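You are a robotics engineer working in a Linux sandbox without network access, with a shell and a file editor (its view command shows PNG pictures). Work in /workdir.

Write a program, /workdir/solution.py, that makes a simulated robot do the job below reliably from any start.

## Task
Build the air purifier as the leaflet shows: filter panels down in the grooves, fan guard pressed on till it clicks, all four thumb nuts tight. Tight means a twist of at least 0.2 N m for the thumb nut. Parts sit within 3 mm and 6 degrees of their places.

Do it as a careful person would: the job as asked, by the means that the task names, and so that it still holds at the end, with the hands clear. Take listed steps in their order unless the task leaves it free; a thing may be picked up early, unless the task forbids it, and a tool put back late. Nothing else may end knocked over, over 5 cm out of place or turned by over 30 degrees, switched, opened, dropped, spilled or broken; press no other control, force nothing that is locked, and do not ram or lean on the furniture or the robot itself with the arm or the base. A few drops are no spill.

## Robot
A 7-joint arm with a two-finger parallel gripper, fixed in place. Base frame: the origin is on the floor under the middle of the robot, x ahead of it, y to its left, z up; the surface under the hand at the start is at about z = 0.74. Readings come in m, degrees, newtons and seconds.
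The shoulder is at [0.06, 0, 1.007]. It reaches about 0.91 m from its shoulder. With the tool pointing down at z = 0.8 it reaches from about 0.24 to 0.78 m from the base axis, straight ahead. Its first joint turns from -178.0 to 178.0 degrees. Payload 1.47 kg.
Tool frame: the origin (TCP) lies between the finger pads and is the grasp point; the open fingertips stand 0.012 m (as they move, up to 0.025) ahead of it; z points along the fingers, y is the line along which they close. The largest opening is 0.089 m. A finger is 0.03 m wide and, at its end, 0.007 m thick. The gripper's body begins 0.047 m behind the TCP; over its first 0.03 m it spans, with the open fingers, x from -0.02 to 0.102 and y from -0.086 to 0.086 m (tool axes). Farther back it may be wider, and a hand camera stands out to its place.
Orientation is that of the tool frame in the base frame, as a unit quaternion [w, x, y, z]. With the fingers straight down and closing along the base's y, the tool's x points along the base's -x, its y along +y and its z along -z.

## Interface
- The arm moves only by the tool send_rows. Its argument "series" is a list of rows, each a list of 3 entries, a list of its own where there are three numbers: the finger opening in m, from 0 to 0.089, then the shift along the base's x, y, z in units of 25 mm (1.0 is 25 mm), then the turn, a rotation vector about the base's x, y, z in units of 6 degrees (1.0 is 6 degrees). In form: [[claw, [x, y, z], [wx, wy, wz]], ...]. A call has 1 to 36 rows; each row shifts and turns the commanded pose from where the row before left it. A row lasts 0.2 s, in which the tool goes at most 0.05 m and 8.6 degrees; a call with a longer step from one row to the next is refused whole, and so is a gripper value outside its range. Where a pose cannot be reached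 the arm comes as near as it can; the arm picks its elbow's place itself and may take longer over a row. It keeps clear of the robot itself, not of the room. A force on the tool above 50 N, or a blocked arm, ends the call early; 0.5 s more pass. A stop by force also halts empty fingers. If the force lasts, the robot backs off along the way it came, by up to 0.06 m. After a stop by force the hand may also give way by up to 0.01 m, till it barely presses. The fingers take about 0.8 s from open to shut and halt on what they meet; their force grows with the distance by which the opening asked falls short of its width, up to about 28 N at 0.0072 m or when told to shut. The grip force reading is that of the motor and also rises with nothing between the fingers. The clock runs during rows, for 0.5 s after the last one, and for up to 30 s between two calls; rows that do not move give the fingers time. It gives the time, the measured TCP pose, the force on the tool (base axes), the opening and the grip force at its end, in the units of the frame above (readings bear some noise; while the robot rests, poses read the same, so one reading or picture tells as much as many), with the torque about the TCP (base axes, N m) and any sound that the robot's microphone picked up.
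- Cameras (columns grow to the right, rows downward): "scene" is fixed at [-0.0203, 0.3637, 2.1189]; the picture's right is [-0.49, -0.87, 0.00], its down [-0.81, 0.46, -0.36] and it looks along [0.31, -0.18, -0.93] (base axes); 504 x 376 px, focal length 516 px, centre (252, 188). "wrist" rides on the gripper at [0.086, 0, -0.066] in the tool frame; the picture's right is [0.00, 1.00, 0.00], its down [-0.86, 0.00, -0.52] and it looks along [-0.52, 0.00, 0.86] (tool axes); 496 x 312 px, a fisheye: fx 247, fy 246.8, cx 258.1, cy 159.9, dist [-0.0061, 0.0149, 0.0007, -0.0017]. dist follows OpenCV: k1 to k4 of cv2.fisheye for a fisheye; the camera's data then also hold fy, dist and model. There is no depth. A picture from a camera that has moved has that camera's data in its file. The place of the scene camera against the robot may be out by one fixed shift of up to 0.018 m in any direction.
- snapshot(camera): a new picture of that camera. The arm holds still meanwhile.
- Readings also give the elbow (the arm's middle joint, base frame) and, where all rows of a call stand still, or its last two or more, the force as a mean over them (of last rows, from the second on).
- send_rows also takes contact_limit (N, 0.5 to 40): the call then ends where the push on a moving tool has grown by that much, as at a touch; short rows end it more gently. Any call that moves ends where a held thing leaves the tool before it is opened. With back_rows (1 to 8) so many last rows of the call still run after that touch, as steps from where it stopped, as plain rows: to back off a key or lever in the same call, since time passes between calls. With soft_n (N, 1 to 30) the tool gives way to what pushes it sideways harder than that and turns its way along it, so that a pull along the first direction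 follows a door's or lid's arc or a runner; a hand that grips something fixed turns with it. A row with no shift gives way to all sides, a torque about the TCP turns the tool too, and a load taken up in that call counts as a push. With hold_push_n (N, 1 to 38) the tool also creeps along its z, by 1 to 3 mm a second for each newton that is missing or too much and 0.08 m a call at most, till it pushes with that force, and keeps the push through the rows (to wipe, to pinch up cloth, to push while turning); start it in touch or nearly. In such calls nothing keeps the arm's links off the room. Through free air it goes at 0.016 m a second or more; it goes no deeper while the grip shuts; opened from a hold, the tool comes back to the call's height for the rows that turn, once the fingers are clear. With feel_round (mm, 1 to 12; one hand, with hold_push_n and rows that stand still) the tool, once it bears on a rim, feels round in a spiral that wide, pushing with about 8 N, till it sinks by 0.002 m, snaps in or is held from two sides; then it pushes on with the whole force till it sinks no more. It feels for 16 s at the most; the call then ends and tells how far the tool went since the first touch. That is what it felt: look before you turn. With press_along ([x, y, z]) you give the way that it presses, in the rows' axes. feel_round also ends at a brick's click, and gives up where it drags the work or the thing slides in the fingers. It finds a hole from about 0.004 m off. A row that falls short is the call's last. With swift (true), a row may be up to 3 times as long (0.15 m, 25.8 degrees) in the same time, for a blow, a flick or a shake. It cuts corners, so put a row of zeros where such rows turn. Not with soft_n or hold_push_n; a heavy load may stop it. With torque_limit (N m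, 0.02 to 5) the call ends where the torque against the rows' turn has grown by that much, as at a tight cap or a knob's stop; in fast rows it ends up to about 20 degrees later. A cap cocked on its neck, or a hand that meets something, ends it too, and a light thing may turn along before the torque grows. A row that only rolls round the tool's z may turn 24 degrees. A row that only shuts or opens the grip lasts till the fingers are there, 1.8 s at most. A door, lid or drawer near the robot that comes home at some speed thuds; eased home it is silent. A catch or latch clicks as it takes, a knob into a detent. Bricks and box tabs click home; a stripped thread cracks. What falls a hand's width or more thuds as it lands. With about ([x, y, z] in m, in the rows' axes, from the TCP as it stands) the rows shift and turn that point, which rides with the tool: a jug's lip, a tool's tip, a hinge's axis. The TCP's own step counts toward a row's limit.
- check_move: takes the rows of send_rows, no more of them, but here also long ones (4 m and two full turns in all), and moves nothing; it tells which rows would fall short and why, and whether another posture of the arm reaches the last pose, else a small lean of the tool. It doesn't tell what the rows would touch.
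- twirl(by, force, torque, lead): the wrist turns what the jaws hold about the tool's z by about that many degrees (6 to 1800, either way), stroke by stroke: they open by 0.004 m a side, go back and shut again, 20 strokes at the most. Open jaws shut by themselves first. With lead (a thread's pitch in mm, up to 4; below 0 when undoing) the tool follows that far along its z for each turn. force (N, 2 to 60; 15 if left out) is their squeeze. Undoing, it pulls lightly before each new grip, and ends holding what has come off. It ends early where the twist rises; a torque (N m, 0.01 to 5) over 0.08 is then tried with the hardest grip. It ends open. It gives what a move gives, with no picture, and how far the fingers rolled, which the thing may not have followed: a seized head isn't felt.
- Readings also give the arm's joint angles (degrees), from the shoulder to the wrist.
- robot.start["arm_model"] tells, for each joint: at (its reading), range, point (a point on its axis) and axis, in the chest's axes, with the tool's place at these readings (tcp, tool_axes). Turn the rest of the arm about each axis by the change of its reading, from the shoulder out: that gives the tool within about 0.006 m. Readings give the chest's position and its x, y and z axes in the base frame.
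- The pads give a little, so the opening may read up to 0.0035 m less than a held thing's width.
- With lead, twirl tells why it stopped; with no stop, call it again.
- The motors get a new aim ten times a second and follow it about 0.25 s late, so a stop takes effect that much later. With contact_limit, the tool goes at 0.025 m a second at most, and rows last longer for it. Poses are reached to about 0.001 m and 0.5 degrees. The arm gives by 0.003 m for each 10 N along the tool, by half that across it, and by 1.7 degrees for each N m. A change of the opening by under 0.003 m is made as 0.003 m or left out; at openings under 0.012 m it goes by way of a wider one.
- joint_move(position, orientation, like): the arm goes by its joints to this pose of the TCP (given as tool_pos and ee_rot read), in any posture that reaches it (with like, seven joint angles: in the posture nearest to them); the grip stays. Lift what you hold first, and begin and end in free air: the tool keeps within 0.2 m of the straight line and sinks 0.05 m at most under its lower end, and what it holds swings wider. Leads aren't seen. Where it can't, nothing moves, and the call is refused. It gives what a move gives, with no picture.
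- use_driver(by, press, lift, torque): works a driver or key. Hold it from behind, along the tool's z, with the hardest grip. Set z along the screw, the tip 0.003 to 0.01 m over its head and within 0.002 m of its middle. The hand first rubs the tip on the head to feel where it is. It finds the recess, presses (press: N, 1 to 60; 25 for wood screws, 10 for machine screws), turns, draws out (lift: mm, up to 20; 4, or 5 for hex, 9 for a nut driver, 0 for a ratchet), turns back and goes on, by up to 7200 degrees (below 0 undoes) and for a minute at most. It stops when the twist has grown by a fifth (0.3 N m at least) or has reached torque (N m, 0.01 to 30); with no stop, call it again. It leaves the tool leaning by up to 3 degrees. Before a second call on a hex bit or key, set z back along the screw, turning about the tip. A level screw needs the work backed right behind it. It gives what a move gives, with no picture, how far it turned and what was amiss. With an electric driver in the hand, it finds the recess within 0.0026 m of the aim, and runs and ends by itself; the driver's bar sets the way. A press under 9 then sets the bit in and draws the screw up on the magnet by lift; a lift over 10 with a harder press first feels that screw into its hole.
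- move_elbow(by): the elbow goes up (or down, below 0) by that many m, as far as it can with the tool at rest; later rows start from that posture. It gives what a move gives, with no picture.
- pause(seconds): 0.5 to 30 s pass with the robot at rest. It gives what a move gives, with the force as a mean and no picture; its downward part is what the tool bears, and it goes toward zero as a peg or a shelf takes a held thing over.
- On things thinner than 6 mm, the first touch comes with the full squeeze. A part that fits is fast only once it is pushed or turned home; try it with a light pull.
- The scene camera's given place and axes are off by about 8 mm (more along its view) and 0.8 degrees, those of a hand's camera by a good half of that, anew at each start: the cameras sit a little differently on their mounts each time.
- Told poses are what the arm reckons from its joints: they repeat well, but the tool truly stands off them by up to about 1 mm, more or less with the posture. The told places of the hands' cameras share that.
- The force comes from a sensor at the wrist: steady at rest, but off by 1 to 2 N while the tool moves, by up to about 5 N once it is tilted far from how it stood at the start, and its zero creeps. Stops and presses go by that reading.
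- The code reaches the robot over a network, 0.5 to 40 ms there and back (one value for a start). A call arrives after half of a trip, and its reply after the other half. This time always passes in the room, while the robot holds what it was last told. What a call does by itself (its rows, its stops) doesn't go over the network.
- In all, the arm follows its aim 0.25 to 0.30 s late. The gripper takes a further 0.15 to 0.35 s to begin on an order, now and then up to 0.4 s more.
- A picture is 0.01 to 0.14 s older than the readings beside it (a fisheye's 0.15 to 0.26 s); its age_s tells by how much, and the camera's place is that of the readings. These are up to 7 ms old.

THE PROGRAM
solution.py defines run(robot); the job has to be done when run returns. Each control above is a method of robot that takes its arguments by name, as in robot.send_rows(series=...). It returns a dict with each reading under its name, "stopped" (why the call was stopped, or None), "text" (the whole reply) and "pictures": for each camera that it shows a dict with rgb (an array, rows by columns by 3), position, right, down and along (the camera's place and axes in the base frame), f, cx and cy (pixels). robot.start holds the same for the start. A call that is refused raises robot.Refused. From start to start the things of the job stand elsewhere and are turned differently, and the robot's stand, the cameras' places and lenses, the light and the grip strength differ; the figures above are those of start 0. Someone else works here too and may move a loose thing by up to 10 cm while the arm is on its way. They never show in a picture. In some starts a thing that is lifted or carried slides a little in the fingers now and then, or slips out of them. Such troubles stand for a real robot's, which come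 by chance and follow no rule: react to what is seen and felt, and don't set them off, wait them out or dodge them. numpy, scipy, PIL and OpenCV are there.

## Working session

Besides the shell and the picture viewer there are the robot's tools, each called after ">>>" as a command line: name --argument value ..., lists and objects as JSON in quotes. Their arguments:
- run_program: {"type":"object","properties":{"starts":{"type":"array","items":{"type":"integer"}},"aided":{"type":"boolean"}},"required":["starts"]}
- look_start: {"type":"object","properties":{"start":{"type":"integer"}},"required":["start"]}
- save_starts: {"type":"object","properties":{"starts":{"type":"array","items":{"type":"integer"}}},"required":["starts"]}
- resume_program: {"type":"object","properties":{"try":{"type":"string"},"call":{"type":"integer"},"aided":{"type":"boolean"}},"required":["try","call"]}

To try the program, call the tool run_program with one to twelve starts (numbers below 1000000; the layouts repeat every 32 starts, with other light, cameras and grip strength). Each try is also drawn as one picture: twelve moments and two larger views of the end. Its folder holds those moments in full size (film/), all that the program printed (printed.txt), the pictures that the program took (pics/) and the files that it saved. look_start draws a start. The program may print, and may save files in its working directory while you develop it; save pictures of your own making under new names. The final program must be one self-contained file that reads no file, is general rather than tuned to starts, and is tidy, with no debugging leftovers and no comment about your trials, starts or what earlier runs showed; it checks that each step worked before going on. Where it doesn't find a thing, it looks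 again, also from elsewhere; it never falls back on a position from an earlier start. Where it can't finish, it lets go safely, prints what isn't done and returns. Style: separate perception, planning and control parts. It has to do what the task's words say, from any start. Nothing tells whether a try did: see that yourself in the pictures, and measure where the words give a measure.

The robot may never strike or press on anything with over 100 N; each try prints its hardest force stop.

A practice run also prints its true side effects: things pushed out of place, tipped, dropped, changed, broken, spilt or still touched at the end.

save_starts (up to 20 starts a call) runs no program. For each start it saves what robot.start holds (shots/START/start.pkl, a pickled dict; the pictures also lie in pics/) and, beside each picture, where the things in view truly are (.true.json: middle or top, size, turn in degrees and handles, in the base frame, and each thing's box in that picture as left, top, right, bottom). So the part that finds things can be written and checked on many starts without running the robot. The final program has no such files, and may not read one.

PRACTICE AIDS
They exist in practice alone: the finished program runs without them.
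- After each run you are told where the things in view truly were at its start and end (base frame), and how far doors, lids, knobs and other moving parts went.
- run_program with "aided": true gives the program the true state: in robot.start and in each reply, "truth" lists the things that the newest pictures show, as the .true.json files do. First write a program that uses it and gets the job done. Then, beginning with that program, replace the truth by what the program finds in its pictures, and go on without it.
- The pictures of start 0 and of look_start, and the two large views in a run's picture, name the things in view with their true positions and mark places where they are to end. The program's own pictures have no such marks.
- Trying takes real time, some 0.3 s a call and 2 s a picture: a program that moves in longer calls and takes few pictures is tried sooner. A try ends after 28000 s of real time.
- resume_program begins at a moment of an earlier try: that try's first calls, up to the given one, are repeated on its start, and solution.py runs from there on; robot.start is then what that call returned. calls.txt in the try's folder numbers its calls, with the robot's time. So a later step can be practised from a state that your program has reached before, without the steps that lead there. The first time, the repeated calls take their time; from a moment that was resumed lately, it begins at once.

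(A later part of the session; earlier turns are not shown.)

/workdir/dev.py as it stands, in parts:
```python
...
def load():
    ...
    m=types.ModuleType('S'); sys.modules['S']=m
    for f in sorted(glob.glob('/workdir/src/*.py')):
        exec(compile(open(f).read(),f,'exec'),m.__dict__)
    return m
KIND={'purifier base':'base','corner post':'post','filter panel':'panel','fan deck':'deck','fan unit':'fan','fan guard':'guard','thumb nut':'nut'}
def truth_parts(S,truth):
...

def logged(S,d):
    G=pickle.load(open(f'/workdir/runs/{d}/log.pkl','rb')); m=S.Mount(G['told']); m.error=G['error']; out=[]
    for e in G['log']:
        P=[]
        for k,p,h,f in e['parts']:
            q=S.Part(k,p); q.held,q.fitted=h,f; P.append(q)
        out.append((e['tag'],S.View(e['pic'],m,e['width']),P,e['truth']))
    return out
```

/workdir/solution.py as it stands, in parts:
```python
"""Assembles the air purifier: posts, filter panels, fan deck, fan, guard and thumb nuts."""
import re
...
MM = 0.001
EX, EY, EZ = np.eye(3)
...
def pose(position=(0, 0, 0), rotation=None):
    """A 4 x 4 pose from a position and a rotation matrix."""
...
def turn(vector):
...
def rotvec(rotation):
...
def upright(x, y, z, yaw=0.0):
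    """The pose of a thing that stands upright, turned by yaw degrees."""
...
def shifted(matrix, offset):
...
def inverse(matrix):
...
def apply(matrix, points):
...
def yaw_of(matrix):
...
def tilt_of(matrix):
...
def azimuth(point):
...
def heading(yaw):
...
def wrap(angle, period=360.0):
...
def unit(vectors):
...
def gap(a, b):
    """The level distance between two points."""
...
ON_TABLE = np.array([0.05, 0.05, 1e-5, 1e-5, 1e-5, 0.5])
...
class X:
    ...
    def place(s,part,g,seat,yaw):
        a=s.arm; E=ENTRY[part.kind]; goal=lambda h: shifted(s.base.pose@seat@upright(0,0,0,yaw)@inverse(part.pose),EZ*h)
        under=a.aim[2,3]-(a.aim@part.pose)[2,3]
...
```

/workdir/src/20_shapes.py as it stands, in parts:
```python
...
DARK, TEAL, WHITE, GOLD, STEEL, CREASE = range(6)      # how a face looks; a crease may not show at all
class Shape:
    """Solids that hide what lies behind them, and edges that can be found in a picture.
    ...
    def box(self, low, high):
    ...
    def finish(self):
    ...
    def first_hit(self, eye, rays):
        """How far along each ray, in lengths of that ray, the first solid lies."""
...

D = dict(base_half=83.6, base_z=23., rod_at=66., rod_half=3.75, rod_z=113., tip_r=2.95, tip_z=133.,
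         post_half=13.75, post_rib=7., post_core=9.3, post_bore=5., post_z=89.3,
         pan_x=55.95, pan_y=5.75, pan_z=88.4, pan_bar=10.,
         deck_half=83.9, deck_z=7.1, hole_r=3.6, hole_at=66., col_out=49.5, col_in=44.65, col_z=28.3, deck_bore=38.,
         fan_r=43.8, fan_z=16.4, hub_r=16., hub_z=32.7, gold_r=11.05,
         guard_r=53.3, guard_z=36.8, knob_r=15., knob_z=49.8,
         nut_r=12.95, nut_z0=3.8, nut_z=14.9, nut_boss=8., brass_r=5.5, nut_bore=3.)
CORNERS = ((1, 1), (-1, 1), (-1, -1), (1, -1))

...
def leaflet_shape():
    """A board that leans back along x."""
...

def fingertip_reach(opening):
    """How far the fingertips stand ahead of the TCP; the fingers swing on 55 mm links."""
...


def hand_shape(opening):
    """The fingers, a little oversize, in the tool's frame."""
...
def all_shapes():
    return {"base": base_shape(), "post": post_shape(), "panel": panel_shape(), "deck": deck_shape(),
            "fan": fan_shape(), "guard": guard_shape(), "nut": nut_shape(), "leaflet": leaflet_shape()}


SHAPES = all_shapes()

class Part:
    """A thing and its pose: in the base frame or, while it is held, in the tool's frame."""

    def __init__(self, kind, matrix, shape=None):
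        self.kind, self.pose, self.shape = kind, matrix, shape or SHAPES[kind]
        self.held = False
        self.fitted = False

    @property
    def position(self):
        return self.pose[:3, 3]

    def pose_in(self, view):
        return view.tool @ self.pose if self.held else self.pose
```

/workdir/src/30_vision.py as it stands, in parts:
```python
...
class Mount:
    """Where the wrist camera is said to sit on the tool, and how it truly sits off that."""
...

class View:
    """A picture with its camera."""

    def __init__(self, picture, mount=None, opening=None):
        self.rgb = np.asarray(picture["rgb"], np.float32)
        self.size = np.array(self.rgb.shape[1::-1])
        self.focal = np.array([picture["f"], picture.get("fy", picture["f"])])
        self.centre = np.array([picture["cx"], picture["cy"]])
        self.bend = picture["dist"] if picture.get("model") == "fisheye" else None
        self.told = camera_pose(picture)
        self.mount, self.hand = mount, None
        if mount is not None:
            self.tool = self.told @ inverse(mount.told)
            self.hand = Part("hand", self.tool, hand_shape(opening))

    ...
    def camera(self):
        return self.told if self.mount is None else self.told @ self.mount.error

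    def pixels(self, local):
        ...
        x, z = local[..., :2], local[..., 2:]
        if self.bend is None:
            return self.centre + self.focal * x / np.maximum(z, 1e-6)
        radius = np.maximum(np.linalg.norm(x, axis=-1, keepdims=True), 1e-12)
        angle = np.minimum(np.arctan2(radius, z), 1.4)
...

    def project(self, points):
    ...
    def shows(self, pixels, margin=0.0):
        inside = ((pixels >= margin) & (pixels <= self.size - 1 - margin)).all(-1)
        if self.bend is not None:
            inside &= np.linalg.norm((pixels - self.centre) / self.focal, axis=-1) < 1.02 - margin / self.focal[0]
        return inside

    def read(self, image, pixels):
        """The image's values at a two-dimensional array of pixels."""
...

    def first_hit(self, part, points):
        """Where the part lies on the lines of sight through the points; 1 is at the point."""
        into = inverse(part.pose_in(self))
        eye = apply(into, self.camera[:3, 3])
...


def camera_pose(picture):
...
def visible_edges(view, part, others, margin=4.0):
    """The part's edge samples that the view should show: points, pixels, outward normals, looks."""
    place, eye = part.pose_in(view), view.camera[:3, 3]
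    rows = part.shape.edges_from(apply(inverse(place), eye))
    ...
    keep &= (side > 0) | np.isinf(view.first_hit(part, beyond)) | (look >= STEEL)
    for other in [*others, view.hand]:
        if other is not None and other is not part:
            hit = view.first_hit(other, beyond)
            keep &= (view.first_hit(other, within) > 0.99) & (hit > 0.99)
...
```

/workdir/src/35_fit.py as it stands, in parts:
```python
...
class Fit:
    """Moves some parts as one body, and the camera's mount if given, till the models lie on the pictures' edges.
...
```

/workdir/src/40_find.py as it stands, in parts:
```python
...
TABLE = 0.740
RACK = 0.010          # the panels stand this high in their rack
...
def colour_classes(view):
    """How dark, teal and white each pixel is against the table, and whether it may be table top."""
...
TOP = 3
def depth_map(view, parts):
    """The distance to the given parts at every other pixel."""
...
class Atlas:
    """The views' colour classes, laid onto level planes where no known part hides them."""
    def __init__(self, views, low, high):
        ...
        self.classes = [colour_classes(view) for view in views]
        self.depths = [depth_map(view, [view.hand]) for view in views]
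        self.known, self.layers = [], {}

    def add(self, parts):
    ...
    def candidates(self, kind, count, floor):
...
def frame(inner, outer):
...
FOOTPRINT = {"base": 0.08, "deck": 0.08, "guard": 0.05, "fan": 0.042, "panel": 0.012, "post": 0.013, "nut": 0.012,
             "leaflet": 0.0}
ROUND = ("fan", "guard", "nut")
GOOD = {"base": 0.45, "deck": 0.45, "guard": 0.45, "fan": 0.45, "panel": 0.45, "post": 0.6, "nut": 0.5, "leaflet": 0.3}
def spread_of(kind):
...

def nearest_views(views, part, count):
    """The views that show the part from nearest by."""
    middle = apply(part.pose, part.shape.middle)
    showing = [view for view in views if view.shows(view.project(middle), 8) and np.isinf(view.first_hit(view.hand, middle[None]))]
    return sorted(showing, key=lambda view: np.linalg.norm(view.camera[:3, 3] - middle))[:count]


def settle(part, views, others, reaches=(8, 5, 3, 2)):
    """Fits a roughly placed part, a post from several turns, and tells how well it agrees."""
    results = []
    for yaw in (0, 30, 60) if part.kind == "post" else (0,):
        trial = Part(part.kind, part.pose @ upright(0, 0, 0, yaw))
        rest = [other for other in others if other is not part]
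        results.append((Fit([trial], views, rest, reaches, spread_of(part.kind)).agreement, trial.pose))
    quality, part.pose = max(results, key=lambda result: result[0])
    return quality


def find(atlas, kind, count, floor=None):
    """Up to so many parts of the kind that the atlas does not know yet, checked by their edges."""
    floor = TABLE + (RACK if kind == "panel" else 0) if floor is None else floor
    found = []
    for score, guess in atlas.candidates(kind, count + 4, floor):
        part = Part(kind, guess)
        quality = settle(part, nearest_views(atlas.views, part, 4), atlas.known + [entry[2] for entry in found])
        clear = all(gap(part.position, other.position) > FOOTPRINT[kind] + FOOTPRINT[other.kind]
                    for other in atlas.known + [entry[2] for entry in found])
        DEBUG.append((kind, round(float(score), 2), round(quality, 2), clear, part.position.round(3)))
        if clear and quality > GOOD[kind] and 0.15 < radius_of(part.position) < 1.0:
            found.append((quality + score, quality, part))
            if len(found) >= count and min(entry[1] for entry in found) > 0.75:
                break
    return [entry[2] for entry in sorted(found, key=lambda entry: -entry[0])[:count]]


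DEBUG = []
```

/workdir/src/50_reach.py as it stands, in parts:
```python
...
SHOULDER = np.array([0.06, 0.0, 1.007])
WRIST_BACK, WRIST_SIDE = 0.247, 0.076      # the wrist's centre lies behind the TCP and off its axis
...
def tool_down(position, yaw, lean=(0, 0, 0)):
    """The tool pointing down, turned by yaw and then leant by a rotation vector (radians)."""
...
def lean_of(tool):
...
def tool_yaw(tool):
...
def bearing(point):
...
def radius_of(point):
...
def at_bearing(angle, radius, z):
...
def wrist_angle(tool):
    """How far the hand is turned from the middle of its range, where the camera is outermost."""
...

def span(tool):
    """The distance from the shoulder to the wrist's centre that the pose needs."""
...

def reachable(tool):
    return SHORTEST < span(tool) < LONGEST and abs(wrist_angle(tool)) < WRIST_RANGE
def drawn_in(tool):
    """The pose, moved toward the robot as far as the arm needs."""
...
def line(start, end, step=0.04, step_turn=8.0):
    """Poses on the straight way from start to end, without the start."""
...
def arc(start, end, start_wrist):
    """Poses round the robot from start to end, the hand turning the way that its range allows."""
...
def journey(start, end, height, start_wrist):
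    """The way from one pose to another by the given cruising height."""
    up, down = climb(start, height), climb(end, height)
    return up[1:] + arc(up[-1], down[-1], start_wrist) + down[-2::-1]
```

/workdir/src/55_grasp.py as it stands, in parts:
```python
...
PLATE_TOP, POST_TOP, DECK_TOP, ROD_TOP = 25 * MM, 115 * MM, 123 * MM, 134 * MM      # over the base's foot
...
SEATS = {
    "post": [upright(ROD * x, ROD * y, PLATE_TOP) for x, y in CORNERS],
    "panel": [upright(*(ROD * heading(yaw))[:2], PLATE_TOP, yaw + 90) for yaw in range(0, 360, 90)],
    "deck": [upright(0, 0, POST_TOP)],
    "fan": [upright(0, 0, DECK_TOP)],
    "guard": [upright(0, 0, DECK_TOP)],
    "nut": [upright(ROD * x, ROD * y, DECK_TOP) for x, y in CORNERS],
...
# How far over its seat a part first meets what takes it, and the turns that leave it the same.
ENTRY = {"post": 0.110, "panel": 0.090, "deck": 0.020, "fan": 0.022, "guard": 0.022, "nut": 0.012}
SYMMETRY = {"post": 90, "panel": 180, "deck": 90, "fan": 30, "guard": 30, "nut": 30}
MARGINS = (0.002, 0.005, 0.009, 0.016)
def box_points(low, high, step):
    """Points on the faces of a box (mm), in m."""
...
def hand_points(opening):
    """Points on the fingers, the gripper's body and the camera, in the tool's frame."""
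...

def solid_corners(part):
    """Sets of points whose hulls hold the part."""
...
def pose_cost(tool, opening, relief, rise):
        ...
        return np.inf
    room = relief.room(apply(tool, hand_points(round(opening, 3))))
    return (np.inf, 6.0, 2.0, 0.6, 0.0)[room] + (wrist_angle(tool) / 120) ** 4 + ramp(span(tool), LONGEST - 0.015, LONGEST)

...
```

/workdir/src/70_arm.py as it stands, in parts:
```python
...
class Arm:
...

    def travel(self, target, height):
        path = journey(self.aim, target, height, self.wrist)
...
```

View /workdir/tmp.png

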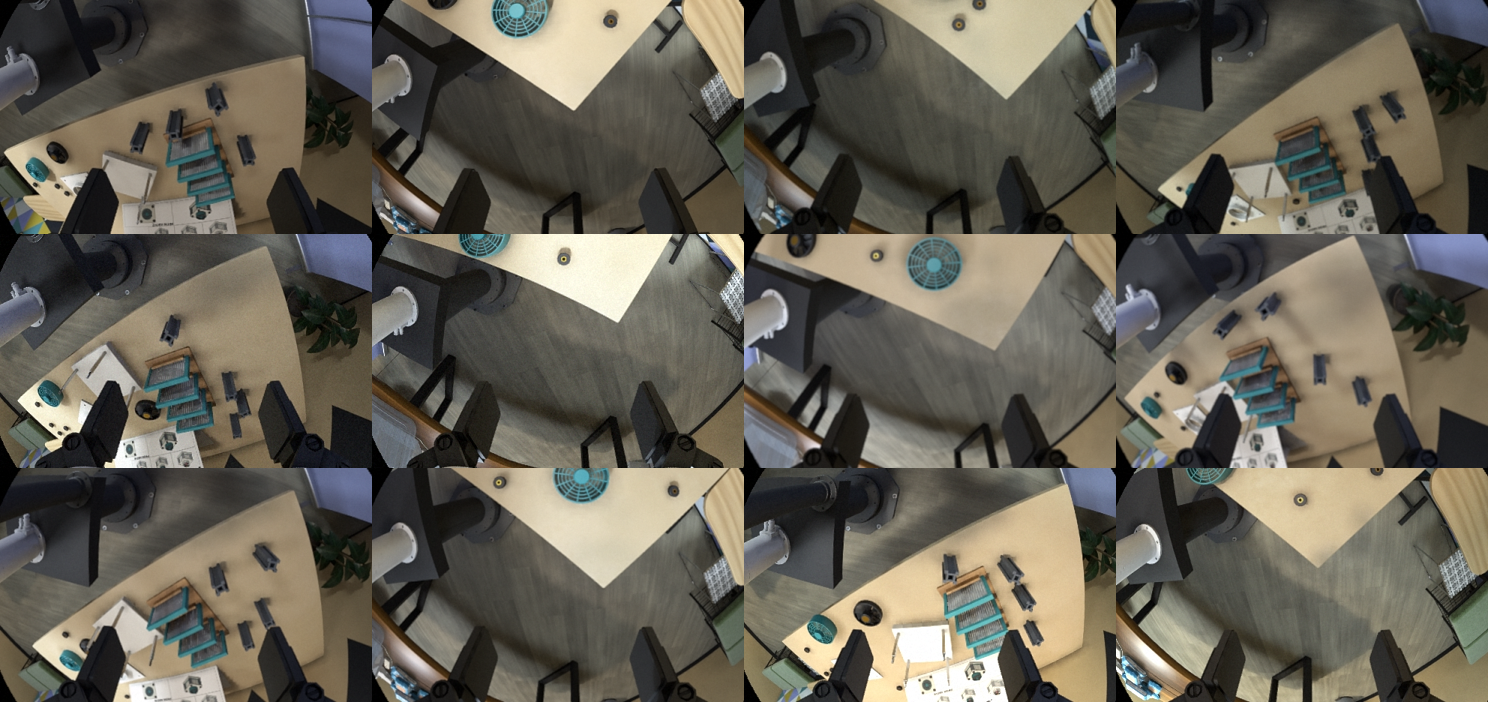

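```bash
cd /workdir && python - <<'E'
import re
s=open('src/20_shapes.py').read()
a=s.index("D = dict("); b=s.index("CORNERS =")
s=s[:a]+'''D = dict(base_half=83.6, base_z=23., rod_at=66., rod_half=3.75, rod_z=113., tip_r=2.95, tip_z=133.,
         post_half=13.8, post_rib=7.1, post_core=9.0, post_bore=4.9, post_z=89.3,
         pan_x=56.0, pan_y=5.75, pan_z=88.3,
         deck_half=83.9, deck_z=7.3, hole_r=3.6, hole_at=66., col_out=49.45, col_in=44.7, col_z=28.5,
         fan_r=43.7, fan_z=16.4, hub_r=16., hub_z=32.85, gold_r=11.1,
         guard_r=53.1, guard_z=37.4, knob_r=15., knob_z=49.9,
         nut_r=13.1, nut_z0=4.2, nut_z=15.2, nut_boss=8., brass_r=5.7, nut_bore=2.8)
'''+s[b:]
s=s.replace('''def fingertip_reach''','''def rack_shape():
    """The piece of the rack in which one panel stands."""
    shape = Shape(WHITE)
    shape.box((-60, -34, -10), (60, 34, 18))
    return shape.finish()


def fingertip_reach''')
s=s.replace('"leaflet": leaflet_shape()}','"leaflet": leaflet_shape(),\n            "rack": rack_shape()}')
a=s.index("class Part:")
s=s[:a]+'''class Part:
    """A thing and its pose in the base frame. Once it is built in, it has the number of its seat."""

    def __init__(self, kind, matrix, shape=None):
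        self.kind, self.pose, self.shape = kind, matrix, shape or SHAPES[kind]
        self.seat = None

    @property
    def position(self):
        return self.pose[:3, 3]

    @property
    def middle(self):
        return apply(self.pose, self.shape.middle)

    def at(self, matrix):
        return Part(self.kind, matrix, self.shape)
'''
open('src/20_shapes.py','w').write(s)
s=open('src/30_vision.py').read()
a=s.index("class View:"); b=s.index("    @property\n    def camera")
s=s[:a]+'''class View:
    """A picture from the wrist camera, with the hand and what it held at that time."""

    def __init__(self, picture, mount, opening):
        self.rgb = np.asarray(picture["rgb"], np.float32)
        self.size = np.array(self.rgb.shape[1::-1])
        self.focal = np.array([picture["f"], picture["fy"]])
        self.centre, self.bend = np.array([picture["cx"], picture["cy"]]), picture["dist"]
        self.told, self.mount = camera_pose(picture), mount
        self.tool = self.told @ inverse(mount.told)
        self.carried = [Part("hand", self.tool, hand_shape(opening))]

'''+s[b:]
s=s.replace("return self.told if self.mount is None else self.told @ self.mount.error","return self.told @ self.mount.error")
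s=s.replace('''        if self.bend is None:
            return self.centre + self.focal * x / np.maximum(z, 1e-6)
''','')
s=s.replace('''        if self.bend is not None:
            inside &= np.linalg.norm((pixels - self.centre) / self.focal, axis=-1) < 1.02 - margin / self.focal[0]
        return inside
''','''        return inside & (np.linalg.norm((pixels - self.centre) / self.focal, axis=-1) < 1.02 - margin / self.focal[0])
''')
s=s.replace("inverse(part.pose_in(self))","inverse(part.pose)").replace("part.pose_in(view), view.camera","part.pose, view.camera")
s=s.replace('''    for other in [*others, view.hand]:
        if other is not None and other is not part:
''','''    for other in [*others, *view.carried]:
        if other is not part:
''')
s=s.replace('''    def read(self, image, pixels):''','''    def sees(self, point):
        """Whether the point is in the picture and not behind the hand."""
        return bool(self.shows(self.project(point), 8)) and all(self.first_hit(part, point[None]) > 1 for part in self.carried)

    def read(self, image, pixels):''')
open('src/30_vision.py','w').write(s)
s=open('src/40_find.py').read()
s=s.replace("depth_map(view, [view.hand])","depth_map(view, view.carried)")
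a=s.index("def nearest_views")
s=s[:a]+'''def nearest_views(views, part, count):
    """The views that show the part from nearest by."""
    showing = [view for view in views if view.sees(part.middle)]
    return sorted(showing, key=lambda view: np.linalg.norm(view.camera[:3, 3] - part.middle))[:count]


def settle(part, views, others, reaches=(8, 5, 3, 2)):
    """Fits a roughly placed part, a post from several turns, and tells how well it agrees."""
    trials = [part.at(part.pose @ upright(0, 0, 0, yaw)) for yaw in ((0, 30, 60) if part.kind == "post" else (0,))]
    agreements = [Fit([trial], views, others, reaches, spread_of(part.kind)).agreement for trial in trials]
    part.pose = trials[np.argmax(agreements)].pose
    return max(agreements)


def apart(part, others):
    return all(gap(part.position, other.position) > FOOTPRINT[part.kind] + FOOTPRINT[other.kind] for other in others)


def find(atlas, kind, count, floor=None, least=None):
    """Up to so many parts of the kind that the atlas does not know yet, checked by their edges; the surest first."""
    floor = TABLE + (RACK if kind == "panel" else 0) if floor is None else floor
    merits = {}
    for score, guess in atlas.candidates(kind, count + SPARE_GUESSES.get(kind, 4), floor):
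        part, sure = Part(kind, guess), [other for other, merit in merits.items() if merit > SURE]
        if len(sure) >= count:
            break
        if apart(part, atlas.known + sure) and 0.15 < radius_of(part.position) < 1.0:
            agreement = settle(part, nearest_views(atlas.views, part, 4), atlas.known + sure)
            trace("   ", kind, score, agreement, part.position * 1000)  #dbg
            if agreement > (GOOD[kind] if least is None else least):
                merits[part] = agreement + 0.4 * score
    found = []
    for part in sorted(merits, key=merits.get, reverse=True):
        if apart(part, atlas.known + found):
            found.append(part)
    return found[:count]


def table_shows(view, points):
    """Whether the view shows table, or things on it, at a good part of the points."""
    pixels = view.project(points)
    values = view.read(colour_classes(view), pixels[None])[0, :, TOP]
    return values[[view.sees(point) for point in points]].sum() > 0.2 * len(points)
'''
s=s.replace('ROUND = (','SPARE_GUESSES = {"post": 8, "nut": 24}\nSURE = 0.92\nROUND = (')
open('src/40_find.py','w').write(s)
s=open('src/55_grasp.py').read()
s=s.replace('"fan": [upright(0, 0, DECK_TOP)],\n    "guard": [upright(0, 0, DECK_TOP)],','"fan": [upright(0, 0, DECK_TOP + 2 * MM)],\n    "guard": [upright(0, 0, DECK_TOP + 2 * MM)],')
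s=s.replace('ENTRY = {"post": 0.110, "panel": 0.090, "deck": 0.020, "fan": 0.022, "guard": 0.022, "nut": 0.012}','ENTRY = {"post": 0.109, "panel": 0.090, "deck": 0.019, "fan": 0.020, "guard": 0.020, "nut": 0.011}')
s=s.replace('''    room = relief.room(apply(tool, hand_points(round(opening, 3))))
''','''    room = relief.room(np.vstack([apply(tool, hand_points(round(opening, 3))), wrist_centre(tool) + WRIST_POINTS]))
''')
s=s.replace('''def solid_corners''','''WRIST_POINTS = 0.06 * unit(box_points((-1, -1, -1), (1, 1, 0), 0.25))


def solid_corners''')
s+='''

def plan_route(start, end, wrist, points, relief):
    """The lowest journey on which the given points of the tool's frame stay well above everything."""
    def clear(tool):
        placed = apply(tool, points) - 0.014 * EZ
        return placed[:, 2].min() > TABLE + 0.100 and relief.room(placed) == len(MARGINS)

    for height in np.arange(max(start[2, 3], end[2, 3]), 1.2, 0.015):
        path = journey(start, end, height, wrist)
        if all(clear(tool) for tool in path if tool[2, 3] > height - 1e-4):
            return path
    return journey(start, end, 1.2, wrist)


def free_spot(part, hold, width, spots, relief):
    """A pose on the table, well within reach, to put a held part down in."""
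    options = []
    for spot, yaw in product(spots, range(-60, 61, 30)):
        place = upright(*spot[:2], TABLE, yaw_of(part.pose) + bearing(spot) - bearing(part.position) + yaw)
        around = apply(place, box_points(part.shape.extent[0] / MM - (22, 22, -5), part.shape.extent[1] / MM + (22, 22, 0), 12))
        if 0.3 < radius_of(spot) < 0.64 and relief.room(around) >= 3:
            cost = pose_cost(place @ hold, width + 0.012, relief, 0.035) + 2 * (len(MARGINS) - relief.room(around))
            options.append((cost + 4 * gap(spot, part.position) + abs(yaw) / 100, place))
    cost, place = min(options, key=lambda option: option[0], default=(np.inf, None))
    return place if cost < np.inf else None
'''
open('src/55_grasp.py','w').write(s)
s=open('src/50_reach.py').read()
a=s.index("def span(tool):"); b=s.index("def reachable")
s=s[:a]+'''def wrist_centre(tool):
    axis = tool[:3, 2]
    flange = tool[:3, 3] - WRIST_BACK * axis
    return flange - WRIST_SIDE * unit(flange - SHOULDER - ((flange - SHOULDER) @ axis) * axis)


def span(tool):
    """The distance from the shoulder to the wrist's centre that the pose needs."""
    return float(np.linalg.norm(wrist_centre(tool) - SHOULDER))


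'''+s[b:]
s=s.replace('''    return up[1:] + arc(up[-1], down[-1], start_wrist) + down[-2::-1]''','''    return up + arc(up[-1], down[-1], start_wrist) + down[-2::-1]''')
open('src/50_reach.py','w').write(s)
s=open('src/70_arm.py').read()
a=s.index("    def travel(self")
s=s[:a]+'''    def travel(self, path):
        """Follows a path through free air, and puts the elbow back up if it has swung aside."""
        poses = [step for a, b in zip(path, path[1:]) for step in line(a, b, 0.045, 8.3)]
        stopped = self.follow(poses, rest=2)
        if not stopped:
            self.regain_track()
            aside = (np.array(self.reading["elbow"]) - SHOULDER) @ heading(bearing(self.aim[:3, 3]) + 90)
            if abs(aside) > 0.16:
                trace(" elbow", np.array(self.reading["elbow"]) * 1000, aside)  #dbg
                self.reading = self.robot.move_elbow(by=0.2)
                trace("   now", np.array(self.reading["elbow"]) * 1000, diff(self.tool, self.aim))  #dbg
        return stopped

    def lower(self, height, limit):
        """Goes straight down to the height, or till the push grows by the limit; tells if it touched."""
        return self.follow(line(self.aim, shifted(self.aim, EZ * (height - self.aim[2, 3])), 0.004), contact_limit=limit)

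    def grip(self, opening):
        self.opening = opening
        self.follow([], rest=2)

    def twirl(self, **options):
        self.reading = self.robot.twirl(**options)
        self.lose_track()
        self.opening = self.width
        return self.reading["stopped"]
'''
open('src/70_arm.py','w').write(s)
E
cat > src/45_scene.py <<'E'


# ======================================================================================
# Perception: keeping track of the parts
# ======================================================================================

COUNTS = {"base": 1, "leaflet": 1, "deck": 1, "guard": 1, "panel": 4, "fan": 1, "post": 4, "nut": 4}
NEAR_BY = np.array([0.004, 0.004, 0.0007, 1e-5, 1e-5, 0.05])      # the spread of a pose that is well known
SLIDING = np.array([0.0004, 0.0004, 0.004, 0.004, 0.004, 0.004])  # of a part that may have slid down in the fingers
ASKEW = np.array([0.004, 0.004, 0.004, 0.1, 0.1, 0.1])


def about_axis(spread, kind):
    """The spread, without any turn for a round part."""
    return spread * (1, 1, 1, 1, 1, 1e-4) if kind in ROUND else spread


class Scene:
    """The parts that stand on the table or are built in."""

    def __init__(self):
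        self.parts, self.racks, self.places = [], [], []

    def all(self, kind):
        return [part for part in self.parts if part.kind == kind]

    def loose(self, kind=None):
        return [part for part in self.parts if part.seat is None and kind in (None, part.kind)
                and part.kind not in ("base", "leaflet")]

    @property
    def base(self):
        return self.all("base")[0]

    @property
    def assembly(self):
        return [self.base] + [part for part in self.parts if part.seat is not None]

    def without(self, part):
        return [other for other in self.parts if other is not part]

    def spots(self):
        """Points that must be table, since they lie among places where parts have stood."""
        hull = cv2.convexHull(np.array(self.places, np.float32))
        grid = product(np.arange(-0.3, 0.8, 0.025), np.arange(-0.7, 0.7, 0.025))
        return [np.array(spot) for spot in grid if cv2.pointPolygonTest(hull, spot, False) > 0]

    def take_in(self, views, low, high):
        """Checks the loose parts against the views, and looks in the area for those that are missing."""
        for part in self.loose():
            if self.confirm(part, nearest_views(views, part, 3)) is False:
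                self.parts.remove(part)
        atlas = Atlas(views, low, high)
        atlas.add(list(self.parts))
        for kind, count in COUNTS.items():
            if len(self.all(kind)) < count:
                found = find(atlas, kind, count - len(self.all(kind)))
                atlas.add(found)
                self.parts += found
                self.places += [part.position[:2] for part in found if kind != "leaflet"]
                self.racks += [Part("rack", part.pose) for part in found if kind == "panel"]

    def confirm(self, part, views, reaches=(6, 4, 2, 2)):
        """Corrects a part's pose by the views; False if it is not there, None if they do not tell."""
        trial = part.at(part.pose)
        fit = Fit([trial], views, self.without(part), reaches, about_axis(NEAR_BY * (3, 3, 1, 1, 1, 4), part.kind))
        trace("  confirm", part.kind, fit.agreement, fit.expected, diff(trial.pose, part.pose), versus(trial))  #dbg
        if fit.expected < 20:
            return None
        if fit.agreement < GOOD[part.kind] - 0.05:
            return False
        part.pose = trial.pose
        return True

    def fit_assembly(self, views, reaches=(6, 4, 2, 2), spread=NEAR_BY, motion=np.eye(4)):
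        """Fits what is built so far as one body; returns the fit and the motion that it asks for."""
        copies = [part.at(motion @ part.pose) for part in self.assembly]
        lead = [part for part in copies if part.kind in ("deck", "guard")] or copies
        others = copies + [part for part in self.parts if part not in self.assembly]
        before = lead[0].pose
        fit = Fit(lead, views, others, reaches, spread)
        trace("  assembly", fit.agreement, fit.expected, fit.doubt * 1000, diff(lead[0].pose, before), versus(lead[0]))  #dbg
        return fit, lead[0].pose @ inverse(before) @ motion

    def move_assembly(self, motion):
        for part in self.assembly:
            part.pose = motion @ part.pose

    def find_assembly(self, views):
        """Looks for what is built so far round its last place; tells whether it was found."""
        lead = ([part for part in self.assembly if part.kind == "deck"] or [self.base])[0]
        atlas = Atlas(views, lead.position - 0.3, lead.position + 0.3)
        motions = [np.eye(4)]
        for _, guess in atlas.candidates(lead.kind, 5, lead.position[2]):
            turned = wrap(yaw_of(guess) - yaw_of(lead.pose), 90) + yaw_of(lead.pose)
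            motions.append(upright(*guess[:3, 3], turned) @ inverse(lead.pose))
        fits = [self.fit_assembly(views, (14, 8, 5, 3, 2), ON_TABLE, motion) for motion in motions]
        fit, motion = max(fits, key=lambda result: result[0].agreement)
        if fit.agreement > 0.55:
            self.move_assembly(motion)
        return fit.agreement > 0.55

    def fit_held(self, view, usual):
        """Fits the part in the hand, which may have slid; returns its pose and how well that agrees."""
        held, results = view.carried[1], []
        start, up = held.pose, EZ * MM
        for drop, spread in ((0, SLIDING), (4, SLIDING), (8, SLIDING), (13, SLIDING), (2, ASKEW), (7, ASKEW)):
            held.pose = shifted(start, -drop * up)
            fit = Fit([held], [view], self.parts, (6, 4, 2, 2) if spread is SLIDING else (16, 10, 6, 3, 2),
                      about_axis(spread, held.kind), view.tool[:3, 3])
            results.append((fit.agreement - (0.1 if spread is ASKEW else 0), held.pose))
            if fit.agreement > usual - 0.08:
                break
        agreement, held.pose = max(results, key=lambda result: result[0])
        trace("  held", len(results), agreement, fit.expected, diff(held.pose, start), versus(held))  #dbg
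        return held.pose, agreement
E
cat > src/80_builder.py <<'E'


# ======================================================================================
# Control: looking round, picking, carrying and building in
# ======================================================================================

NAMES = {"post": "corner posts", "panel": "filter panels", "deck": "fan deck", "fan": "fan unit",
         "guard": "fan guard", "nut": "thumb nuts"}          # in the leaflet's order
LOOKOUT_RADIUS, LOOKOUT_HEIGHT = 0.48, 1.08
RESTS_AT = {"guard": 0.001, "nut": 0.006}      # how far over its seat a part stays until it is pressed or screwed
NUT_PITCH, NUT_TORQUE = 1.0, 0.28
HARDEST_PRESS = 44.0


class Mishap(Exception):
    """A step did not work; the place, if there is one, has to be looked over again."""

    def __init__(self, message, place=None):
        super().__init__(message)
        self.place = place


class Load:
    """A part in the hand: the tool's pose in the part's frame, and how well pictures of it agree as a rule."""

    def __init__(self, part, hold, grasp, usual):
        self.part, self.hold, self.grasp, self.usual = part, hold, grasp, usual


class Builder:
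    def __init__(self, robot):
        self.arm, self.scene, self.load = Arm(robot), Scene(), None
        self.finished = []

    # ---------------------------------------------------------------- moving and looking

    def relief(self, but=None):
        return Relief(self.scene.without(but) + self.scene.racks)

    def look(self):
        view = self.arm.look()
        if self.load:
            view.carried.append(self.load.part.at(view.tool @ inverse(self.load.hold)))
        return view

    def check_load(self):
        if self.load and self.arm.width < 0.5 * self.load.grasp.width:
            part, self.load = self.load.part, None
            raise Mishap(f"the {part.kind} has slipped out of the fingers", self.arm.tool[:3, 3])

    def go(self, target):
        """Takes the hand, with its load, to a pose over the table."""
        points = hand_points(round(max(self.arm.width, self.arm.opening), 3))
        if self.load:
            low, high = self.load.part.shape.extent
            points = np.vstack([points, apply(inverse(self.load.hold), box_points(low / MM, high / MM, 12))])
        stopped = self.arm.travel(plan_route(self.arm.aim, drawn_in(target), self.arm.wrist, points, self.relief()))
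        trace(" go", state(self.arm, stopped))  #dbg
        self.check_load()
        if stopped:
            raise Mishap(f"the arm was stopped on its way: {stopped}", self.arm.tool[:3, 3])

    def look_from(self, angle, radius, height, wrist):
        self.go(tool_down(at_bearing(angle, radius, height), angle + 180 + wrist))
        return self.look()

    def sweep(self):
        """Pictures of the whole table, taken on the way to one end of it and then to the other."""
        angle, way, views = bearing(self.arm.aim[:3, 3]), -np.sign(self.arm.wrist) or 1.0, []
        for way in (way, -way):
            for _ in range(9):
                views.append(self.look_from(angle, LOOKOUT_RADIUS, LOOKOUT_HEIGHT, -90 * way))
                ahead = [at_bearing(angle + way * more, radius, TABLE)
                         for more in (22, 26, 30) for radius in np.arange(0.35, 0.8, 0.04)]
                if not table_shows(views[-1], np.array(ahead)) or abs(angle + 18 * way) > 125:
                    break
                angle += 18 * way
        return views

    def look_round(self, place):
        """Pictures of a place from four sides."""
        angle, radius, way = bearing(place), radius_of(place), np.sign(self.arm.wrist) or 1.0
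        return [self.look_from(angle + side * np.degrees(back / max(radius, 0.4)), np.clip(radius + out, 0.3, 0.6), 1.03, 90 * side)
                for side, back, out in ((way, 0.12, -0.06), (way, -0.02, 0.06), (-way, -0.02, 0.06), (-way, 0.12, -0.06))]

    def calibrate(self, base):
        """Finds how the camera truly sits by looking at the base from four sides; None if it is not the base."""
        way, mount = np.sign(self.arm.wrist) or 1.0, self.arm.mount
        views = [self.look_from(bearing(base.position), radius_of(base.position), 0.985, way * wrist)
                 for wrist in (130, 45, -45, -130)]
        fit = Fit([base], views, (), (20, 14, 8, 5, 3, 2), mount=mount)
        trace("calibration", fit.agreement, six(mount.error), versus(base))  #dbg
        if fit.agreement > 0.7:
            return views
        mount.error = np.eye(4)
        return None

    def survey(self):
        """Looks over the whole table for the parts that are not known."""
        self.arm.grip(OPEN)
        views, area = self.sweep(), ((-0.35, -0.85), (1.05, 1.0))
        if not self.scene.all("base"):
            for base in find(Atlas(views, *area), "base", 3, least=0.2):
                close = self.calibrate(base)
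                if close:
                    self.scene.parts.append(base)
                    self.scene.places.append(base.position[:2])
                    views += close
                    break
            else:
                raise Mishap("the base was not found")
        self.scene.take_in(views, *area)

    def review(self, place):
        """Looks again at what stands round a place."""
        self.arm.grip(OPEN)
        views = self.look_round(place)
        if gap(place, self.scene.base.position) < 0.25:
            self.scene.find_assembly(views)
        self.scene.take_in(views, place - 0.36, place + 0.36)

    def locate_assembly(self, view):
        """Corrects the pose of what is built so far, with more pictures if the one does not fix it."""
        views, over = [view], self.arm.aim
        for side in (1, -1, 0):
            fit, motion = self.scene.fit_assembly(views)
            if fit.agreement > 0.55 and fit.doubt < 0.00025:
                self.scene.move_assembly(motion)
                return
            if side:
                away = np.sign((self.scene.base.position - over[:3, 3]) @ over[:3, 1] + 1e-6) * side
                self.go(shifted(over, 0.07 * away * over[:3, 1] + 0.04 * EZ))
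                views.append(self.look())
        if not self.scene.find_assembly(views + self.look_round(self.scene.base.position)):
            raise Mishap("the base is not where it was", self.scene.base.position)

    def locate_load(self, view):
        """Corrects how the part sits in the hand."""
        self.check_load()
        placed, agreement = self.scene.fit_held(view, self.load.usual)
        if agreement > 0.35:
            self.load.hold = inverse(placed) @ view.tool
        return self.arm.tool @ inverse(self.load.hold)

    # ---------------------------------------------------------------- picking and putting down

    def free_seats(self, kind):
        taken = [part.seat for part in self.scene.all(kind)]
        return {number: self.scene.base.pose @ seat for number, seat in enumerate(SEATS[kind]) if number not in taken}

    def choose(self, kind):
        """The loose part of the kind that is easiest to take, and the grasp for it."""
        options = []
        for part in self.scene.loose(kind):
            relief = self.relief(but=part)
            options.append((*plan_grasp(part, self.free_seats(kind), relief, relief), part))
        cost, grasp, part = min(options, key=lambda option: option[0])
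        trace(kind, cost, part.position * 1000, "lean", grasp and np.degrees(lean_of(part.pose @ grasp.hold)))  #dbg
        if grasp is None:
            raise Mishap(f"no {kind} can be reached", part.position)
        return part, grasp

    def pick(self, part, grasp):
        arm, scene = self.arm, self.scene

        def over(clearance):
            tool = part.pose @ grasp.hold
            tips = apply(tool, hand_points(round(grasp.opening, 3)))[:, 2].min()
            top = max(corners[:, 2].max() for corners in solid_corners(part))
            return drawn_in(shifted(tool, EZ * (top + clearance - tips)))

        arm.grip(grasp.opening)
        self.go(over(0.014))
        view = self.look()
        if not scene.confirm(part, [view], (10, 6, 3, 2)):
            raise Mishap(f"the {part.kind} is not where it was", part.position)
        arm.move(over(0.006), rest=0)
        stopped = arm.follow(line(arm.aim, part.pose @ grasp.hold, 0.005), rest=1, contact_limit=5)
        trace(" down", state(arm, stopped))  #dbg
        if stopped or scene.confirm(part, [self.look()]) is False:
            arm.move(over(0.02))
            raise Mishap(f"the fingers did not get round the {part.kind}", part.position)
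        arm.grip(0.0)
        trace(" shut", state(arm))  #dbg
        if not -0.004 < arm.width - grasp.width < 0.005:
            arm.grip(grasp.opening)
            arm.move(over(0.02))
            raise Mishap(f"the fingers did not close on the {part.kind}", part.position)
        view = self.look()
        scene.parts.remove(part)
        part.pose = squeezed(part, view.tool, grasp)
        fit = Fit([part], [view], scene.parts, (5, 3, 2), about_axis(NEAR_BY * (0.2, 0.2, 1, 1, 1, 0.2), part.kind))
        self.load = Load(part, inverse(part.pose) @ view.tool, grasp, fit.agreement)
        trace("  hold", fit.agreement, fit.expected, diff(self.load.hold, grasp.hold), versus(part))  #dbg

    def let_go(self, place):
        """Opens the fingers and takes the part as standing at the place."""
        part, width = self.load.part, self.load.grasp.width
        self.load, part.pose = None, place
        self.arm.grip(width + 0.012)
        self.scene.parts.append(part)
        return part

    def put_down(self):
        """Stands the load on a free spot of the table, well within reach."""
        arm, load = self.arm, self.load
        load.part.pose = arm.tool @ inverse(load.hold)
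        place = free_spot(load.part, load.hold, load.grasp.width, self.scene.spots(), self.relief())
        if place is None:
            raise Mishap(f"there is no free spot for the {load.part.kind}")
        self.go(shifted(place @ load.hold, 0.03 * EZ))
        self.locate_load(self.look())
        arm.move(shifted(place @ load.hold, 0.012 * EZ))
        stopped = arm.lower(arm.aim[2, 3] - 0.018, 3)
        trace(" put down", state(arm, stopped))  #dbg
        self.check_load()
        self.let_go(place)

    # ---------------------------------------------------------------- building in

    def insert(self):
        """Carries the load to the best free seat and lowers it in; returns the part."""
        arm, load, kind = self.arm, self.load, self.load.part.kind
        entry, rest = ENTRY[kind], RESTS_AT.get(kind, 0.0)
        cost, seat, yaw = best_placing(kind, load.hold, load.grasp.width, self.free_seats(kind), self.relief(), entry + 0.015)
        if cost == np.inf:
            return self.put_down()

        def place():
            return self.free_seats(kind)[seat] @ upright(0, 0, 0, yaw)

        def over(height, aside=np.zeros(3)):
            return shifted(place() @ load.hold, height * EZ + aside)

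        self.go(over(entry + 0.022))
        view = self.look()
        self.locate_load(view)
        self.locate_assembly(view)
        if gap(arm.aim[:3, 3], over(0)[:3, 3]) > 0.02:
            self.go(over(entry + 0.022))
        arm.move(over(entry + 0.010))
        self.locate_load(self.look())
        centre, lowest, height, tries = np.zeros(3), np.inf, entry, 0
        while tries < len(FEELS):
            aside = centre + FEELS[tries]
            arm.move(over(height + 0.003, aside), rest=2 if height == entry else 1)
            unloaded = arm.force
            stopped = arm.lower(over(rest - 0.004)[2, 3], 6)
            height = self.locate_load(self.look())[2, 3] - place()[2, 3]
            trace(" lowered", tries, aside * 1000, "height", height * 1000, state(arm, stopped))  #dbg
            if height < rest + 0.0025:
                part = self.let_go(shifted(place(), rest * EZ))
                part.seat = seat
                return part
            if height < lowest - 0.003:
                centre, lowest, tries = aside, height, 0
            tries += 1
        arm.move(over(entry + 0.022, centre))
        self.put_down()
        raise Mishap(f"the {kind} did not go in")

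    def inspect(self, part):
        """Checks from above that a part sits in its place."""
        base = self.scene.base.position
        self.arm.move(drawn_in(shifted(self.arm.aim, EZ * max(0.04, part.shape.extent[1][2] - 0.06))))
        view = self.look()
        fit, motion = self.scene.fit_assembly([view])
        if fit.agreement > 0.55 and fit.doubt < 0.0005:
            self.scene.move_assembly(motion)
        trial = part.at(part.pose)
        fit = Fit([trial], [view], self.scene.without(part), (8, 5, 3, 2), about_axis(NEAR_BY * (0.3, 0.3, 4, 1, 1, 1), part.kind))
        trace("  inspect", fit.agreement, fit.expected, diff(trial.pose, part.pose), versus(trial))  #dbg

    def press(self, guard):
        """Presses on the guard's knob, harder and harder, till it clicks."""
        arm = self.arm
        arm.grip(0.0)
        knob = apply(guard.pose, guard.shape.extent[1] * EZ) + EZ * fingertip_reach(0.0)
        arm.move(tool_down(knob + 0.008 * EZ, tool_yaw(arm.aim)), rest=3)
        unloaded, clicked = arm.force, False
        arm.lower(knob[2] - 0.004, 4)
        for _ in range(30):
            push = arm.force - unloaded
            clicked |= "heard" in arm.reading
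            trace(" press", state(arm))  #dbg
            if clicked or push[2] > HARDEST_PRESS or arm.reading["stopped"] and push[2] > 20:
                break
            arm.follow([shifted(arm.aim, push * (1, 1, 0) / 6000 - EZ * (0.003 if push[2] < 30 else 0.0015))], rest=2)
        arm.move(tool_down(knob + 0.03 * EZ, tool_yaw(arm.aim)), step=0.008)
        if not clicked:
            raise Mishap("the guard did not click")
        guard.pose = shifted(guard.pose, -RESTS_AT["guard"] * EZ)

    def tighten(self, nut):
        """Screws down a nut that sits on its rod."""
        arm, scene = self.arm, self.scene
        trial = nut.at(nut.pose)
        fit = Fit([trial], [self.look()], scene.without(nut), (8, 5, 3, 2), about_axis(NEAR_BY * (0.3, 0.3, 3, 1, 1, 1), "nut"))
        trace("  nut", fit.agreement, fit.expected, diff(trial.pose, nut.pose), versus(trial))  #dbg
        grasp = tool_down(nut.position + EZ * (fingertip_reach(0.026) + 0.0035), tool_yaw(arm.aim))
        arm.move(grasp)
        for _ in range(4):
            stopped = arm.twirl(by=1440, lead=NUT_PITCH, torque=NUT_TORQUE)
            trace(" twirl", arm.reading["fingers rolled"], arm.reading["strokes"], state(arm), stopped)  #dbg
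            if stopped:
                break
        nut.pose = shifted(nut.pose, -RESTS_AT["nut"] * EZ)

    def build_one(self, kind):
        if not self.scene.loose(kind):
            self.survey()
        if not self.scene.loose(kind):
            raise Mishap(f"no {kind} was found")
        part, grasp = self.choose(kind)
        self.pick(part, grasp)
        if not grasp.firm:
            return self.put_down()
        if self.insert():
            if kind == "nut":
                self.tighten(part)
            self.inspect(part)
            if kind == "guard":
                self.press(part)
            self.finished.append(part)

    def build(self):
        self.survey()
        trace("found", [(part.kind, versus(part)[9:24]) for part in self.scene.parts])  #dbg
        for kind in NAMES:
            for _ in range(len(SEATS[kind]) * 2 + 4):
                if self.free_seats(kind):
                    try:
                        self.build_one(kind)
                    except Mishap as mishap:
                        trace("MISHAP", mishap)  #dbg
                        if self.load:
                            self.put_down()
                        if mishap.place is not None:
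                            self.review(mishap.place)
            if self.free_seats(kind):
                raise Mishap(f"the {NAMES[kind]} could not be built in")
        self.go(shifted(self.arm.aim, 0.1 * EZ))
E
cat >> src/55_grasp.py <<'E'


def squeezed(part, tool, grasp):
    """The part's pose once the fingers have closed on it, which centres it and turns it to their faces."""
    planned = tool @ inverse(grasp.hold)
    across = unit(tool[:3, 1] * (1, 1, 0))
    position = part.position + across * ((planned[:3, 3] - part.position) @ across)
    twist = wrap(azimuth(across) - yaw_of(part.pose), 90) if part.kind in ("post", "panel") else 0.0
    return pose(position, turn(EZ * np.radians(twist)) @ part.pose[:3, :3])


# Where to try next, round the best place so far, when a part catches.
FEELS = [np.zeros(3)] + [radius * heading(angle) for radius, step in ((0.0009, 90), (0.0017, 45), (0.0027, 30))
                         for angle in np.arange(0, 360, step) * (1 if step == 90 else 3 if step == 45 else 5)]
E
cat > src/99_run.py <<'E'


def run(robot):
    builder = Builder(robot)
    try:
        builder.build()
    except Mishap as mishap:
        print("Not finished:", mishap)
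E
cat > exp/dbg.py <<'E'
import pickle as _pickle, time as _time, traceback as _tb
_KIND={'purifier base':'base','corner post':'post','filter panel':'panel','fan deck':'deck','fan unit':'fan','fan guard':'guard','thumb nut':'nut'}
_OUT=[]; _LOG=[]; _TRUTH=[[]]
def trace(*a):
    if _OUT: print(*[(' '.join('%.1f'%v for v in x).join('[]') if isinstance(x,np.ndarray) else '%.2f'%x if isinstance(x,(float,np.floating)) else x) for x in a],file=_OUT[0],flush=True)
def six(m): return np.r_[m[:3,3]*1000,np.degrees(rotvec(m))]
def diff(a,b): return np.r_[(a[:3,3]-b[:3,3])*1000,np.degrees(rotvec(a@inverse(b)))]
def versus(part):
    c=part.middle; T=[t for t in _TRUTH[0] if _KIND.get(t['name'])==part.kind]
    if not T: return ''
    t=min(T,key=lambda t:np.linalg.norm(np.array(t['centre'])-c))
    return 'vs truth %.1f %.1f %.1f yaw %.1f tilt %.1f/%d'%(*((c-np.array(t['centre']))*1000),0 if part.kind in ROUND else wrap(yaw_of(part.pose)-t['yaw'],90),tilt_of(part.pose),t['tilt'])
def state(a,stop=None):
    return '#%d t%d z%.1f off[%.1f %.1f %.1f] F[%.1f %.1f %.1f] w%.1f %s %s'%(_CALLS[0],a.reading['time_s'],(a.tool[2,3]-TABLE)*1000,*diff(a.tool,a.aim)[:3],*a.force,a.width*1000,(stop or '').replace('the force on the tool changed by as much as was asked','touch').split('; the commanded')[0][:110],a.reading.get('heard',''))
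_CALLS=[0]
class _Spy:
    def __init__(s,r): s.r=r; s.start=r.start; s.Refused=r.Refused; _TRUTH[0]=r.start.get('truth',[])
    def __getattr__(s,n):
        def f(**k):
            out=getattr(s.r,n)(**k); _CALLS[0]+=1
            if out.get('truth'): _TRUTH[0]=out['truth']
            if out.get('heard'): trace('HEARD',out['heard'],_CALLS[0])
            return out
        return f
_look=Builder.look
def _logged_look(s):
    v=_look(s); _B[:]=[s]
    _LOG.append(dict(call=_CALLS[0],rgb=v.rgb.astype(np.uint8),told=v.told,width=s.arm.width,truth=_TRUTH[0],parts=[(p.kind,p.pose.copy(),p.seat) for p in s.scene.parts],held=[(p.kind,p.pose.copy()) for p in v.carried[1:]]))
    return v
_B=[]; Builder.look=_logged_look
_run=run
def run(robot):
    _OUT.append(open('out.txt','w')); t0=_time.process_time()
    try: _run(_Spy(robot))
    except Exception: trace(_tb.format_exc()); print('CRASH')
    finally:
        trace('cpu',_time.process_time()-t0)
        if _B:
            m=_B[0].arm.mount; pic={k:v for k,v in robot.start['pictures']['wrist'].items() if k!='rgb'}
            _pickle.dump(dict(log=_LOG,told=m.told,error=m.error,pic=pic),open('log.pkl','wb'))
E
cat > build.py <<'E'
import sys,glob,re
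src=''.join(open(f).read() for f in sorted(glob.glob('/workdir/src/*.py')))
if len(sys.argv)==1: src=''.join(l for l in src.splitlines(True) if not l.rstrip().endswith('#dbg'))
for f in sys.argv[1:]: src+='\n\n'+open(f).read()
open('/workdir/solution.py','w').write(src.rstrip()+'\n')
E
python - <<'E'
s=open('/workdir/dev.py').read()
s=s.replace("sorted(glob.glob('/workdir/src/*.py')):","sorted(glob.glob('/workdir/src/*.py'))+['/workdir/exp/dbg.py']:")
s=s[:s.index('def logged')]+'''def logged(S,d):
    G=pickle.load(open(glob.glob(f'/workdir/runs/{d}/log.pkl')[0],'rb')); m=S.Mount(G['told']); m.error=G['error']; out={}
    for e in G['log']:
        P=[]
        for k,p,seat in e['parts']:
            q=S.Part(k,p); q.seat=seat; P.append(q)
        T=e['told']; v=S.View(dict(G['pic'],rgb=e['rgb'],position=T[:3,3],right=T[:3,0],down=T[:3,1],along=T[:3,2]),m,e['width'])
        v.carried+=[S.Part(k,p) for k,p in e['held']]; v.parts=P; v.truth=e['truth']; out[e['call']]=v
    return out
'''
open('/workdir/dev.py','w').write(s)
E
cat > tfind.py <<'E'
from dev import *
import time
S=load()
for d in sys.argv[1:]:
    G=pickle.load(open(f'runs/{d}/log.pkl','rb')); m=S.Mount(G['mount']); t0=time.time()
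    V=[S.View(e['pic'],m,0.089) for e in G['log']]; sv=[v for v,e in zip(V,G['log']) if e['tag']=='survey']; cv=V[len(sv):]
    T=truth_parts(S,list({(t['name'],tuple(t['centre'])):t for e in G['log'] for t in e['truth']}.values()))
    area=((-0.35, -0.85), (1.05, 1.0)); base=S.find(S.Atlas(sv,*area),'base',3,least=0.2)
    q=S.Fit(base[:1],cv,reaches=(20,14,8,5,3,2),mount=m).agreement
    sc=S.Scene(); sc.parts=base[:1]; sc.take_in(V,*area)
    err=[min([S.gap(p.position,t.position)*1000 for p in sc.parts if p.kind==t.kind]+[999]) for t in T]
    print(d,round(q,2),len(sc.parts),np.round(err).astype(int),round(time.time()-t0),[int(S.table_shows(v,np.array([S.at_bearing(S.bearing(v.tool[:3,3])-np.sign(S.wrist_angle(v.tool))*k,r,.74) for k in (22,26,30) for r in np.arange(.35,.8,.04)]))) for v in sv])
E
python build.py exp/dbg.py; python tfind.py 006_start{0,2,3,4,6} & python tfind.py 006_start{8,10,1,13,15}; wait
```

```text
006_start8 0.93 17 [1 0 1 1 1 1 1 1 2 1 2 1 2 2 2 2] 14 [1, 1, 1, 1, 1, 1, 1]
006_start10 0.94 17 [0 5 4 5 6 2 2 3 3 1 3 2 3 2 3 4] 13 [1, 1, 1, 1, 1, 1, 0]
006_start1 0.95 17 [0 0 0 1 2 1 0 0 0 0 1 1 1 1 1 1] 14 [1, 1, 1, 1, 1, 1, 1, 1]
006_start13 0.93 17 [1 1 1 1 1 0 0 1 1 0 1 2 0 1 0 0] 12 [1, 1, 1, 1, 1, 1, 0]
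006_start15 0.97 17 [1 2 1 3 2 1 1 1 1 1 1 0 1 1 1 2] 14 [1, 1, 1, 1, 1, 1, 1, 0]
006_start0 0.95 17 [1 1 1 0 1 1 1 0 0 0 0 1 0 1 1 1] 14 [1, 1, 1, 1, 1, 1, 1, 0]
006_start2 0.97 17 [1 3 5 3 3 3 2 4 3 3 2 3 4 1 2 3] 14 [1, 0, 1, 1, 1, 1, 1]
006_start3 0.95 16 [  2   2   1   2   2   1   1   1   1   1   1   2   1 148   0   0] 14 [1, 1, 1, 1, 1, 1, 0, 1]
006_start4 0.95 17 [0 0 1 1 2 2 1 1 1 0 2 1 1 1 0 1] 14 [1, 1, 1, 1, 1, 1, 1, 1]
006_start6 0.96 17 [1 1 1 1 2 1 1 1 2 0 1 1 1 0 2 2] 13 [1, 1, 1, 1, 1, 1, 0]
```

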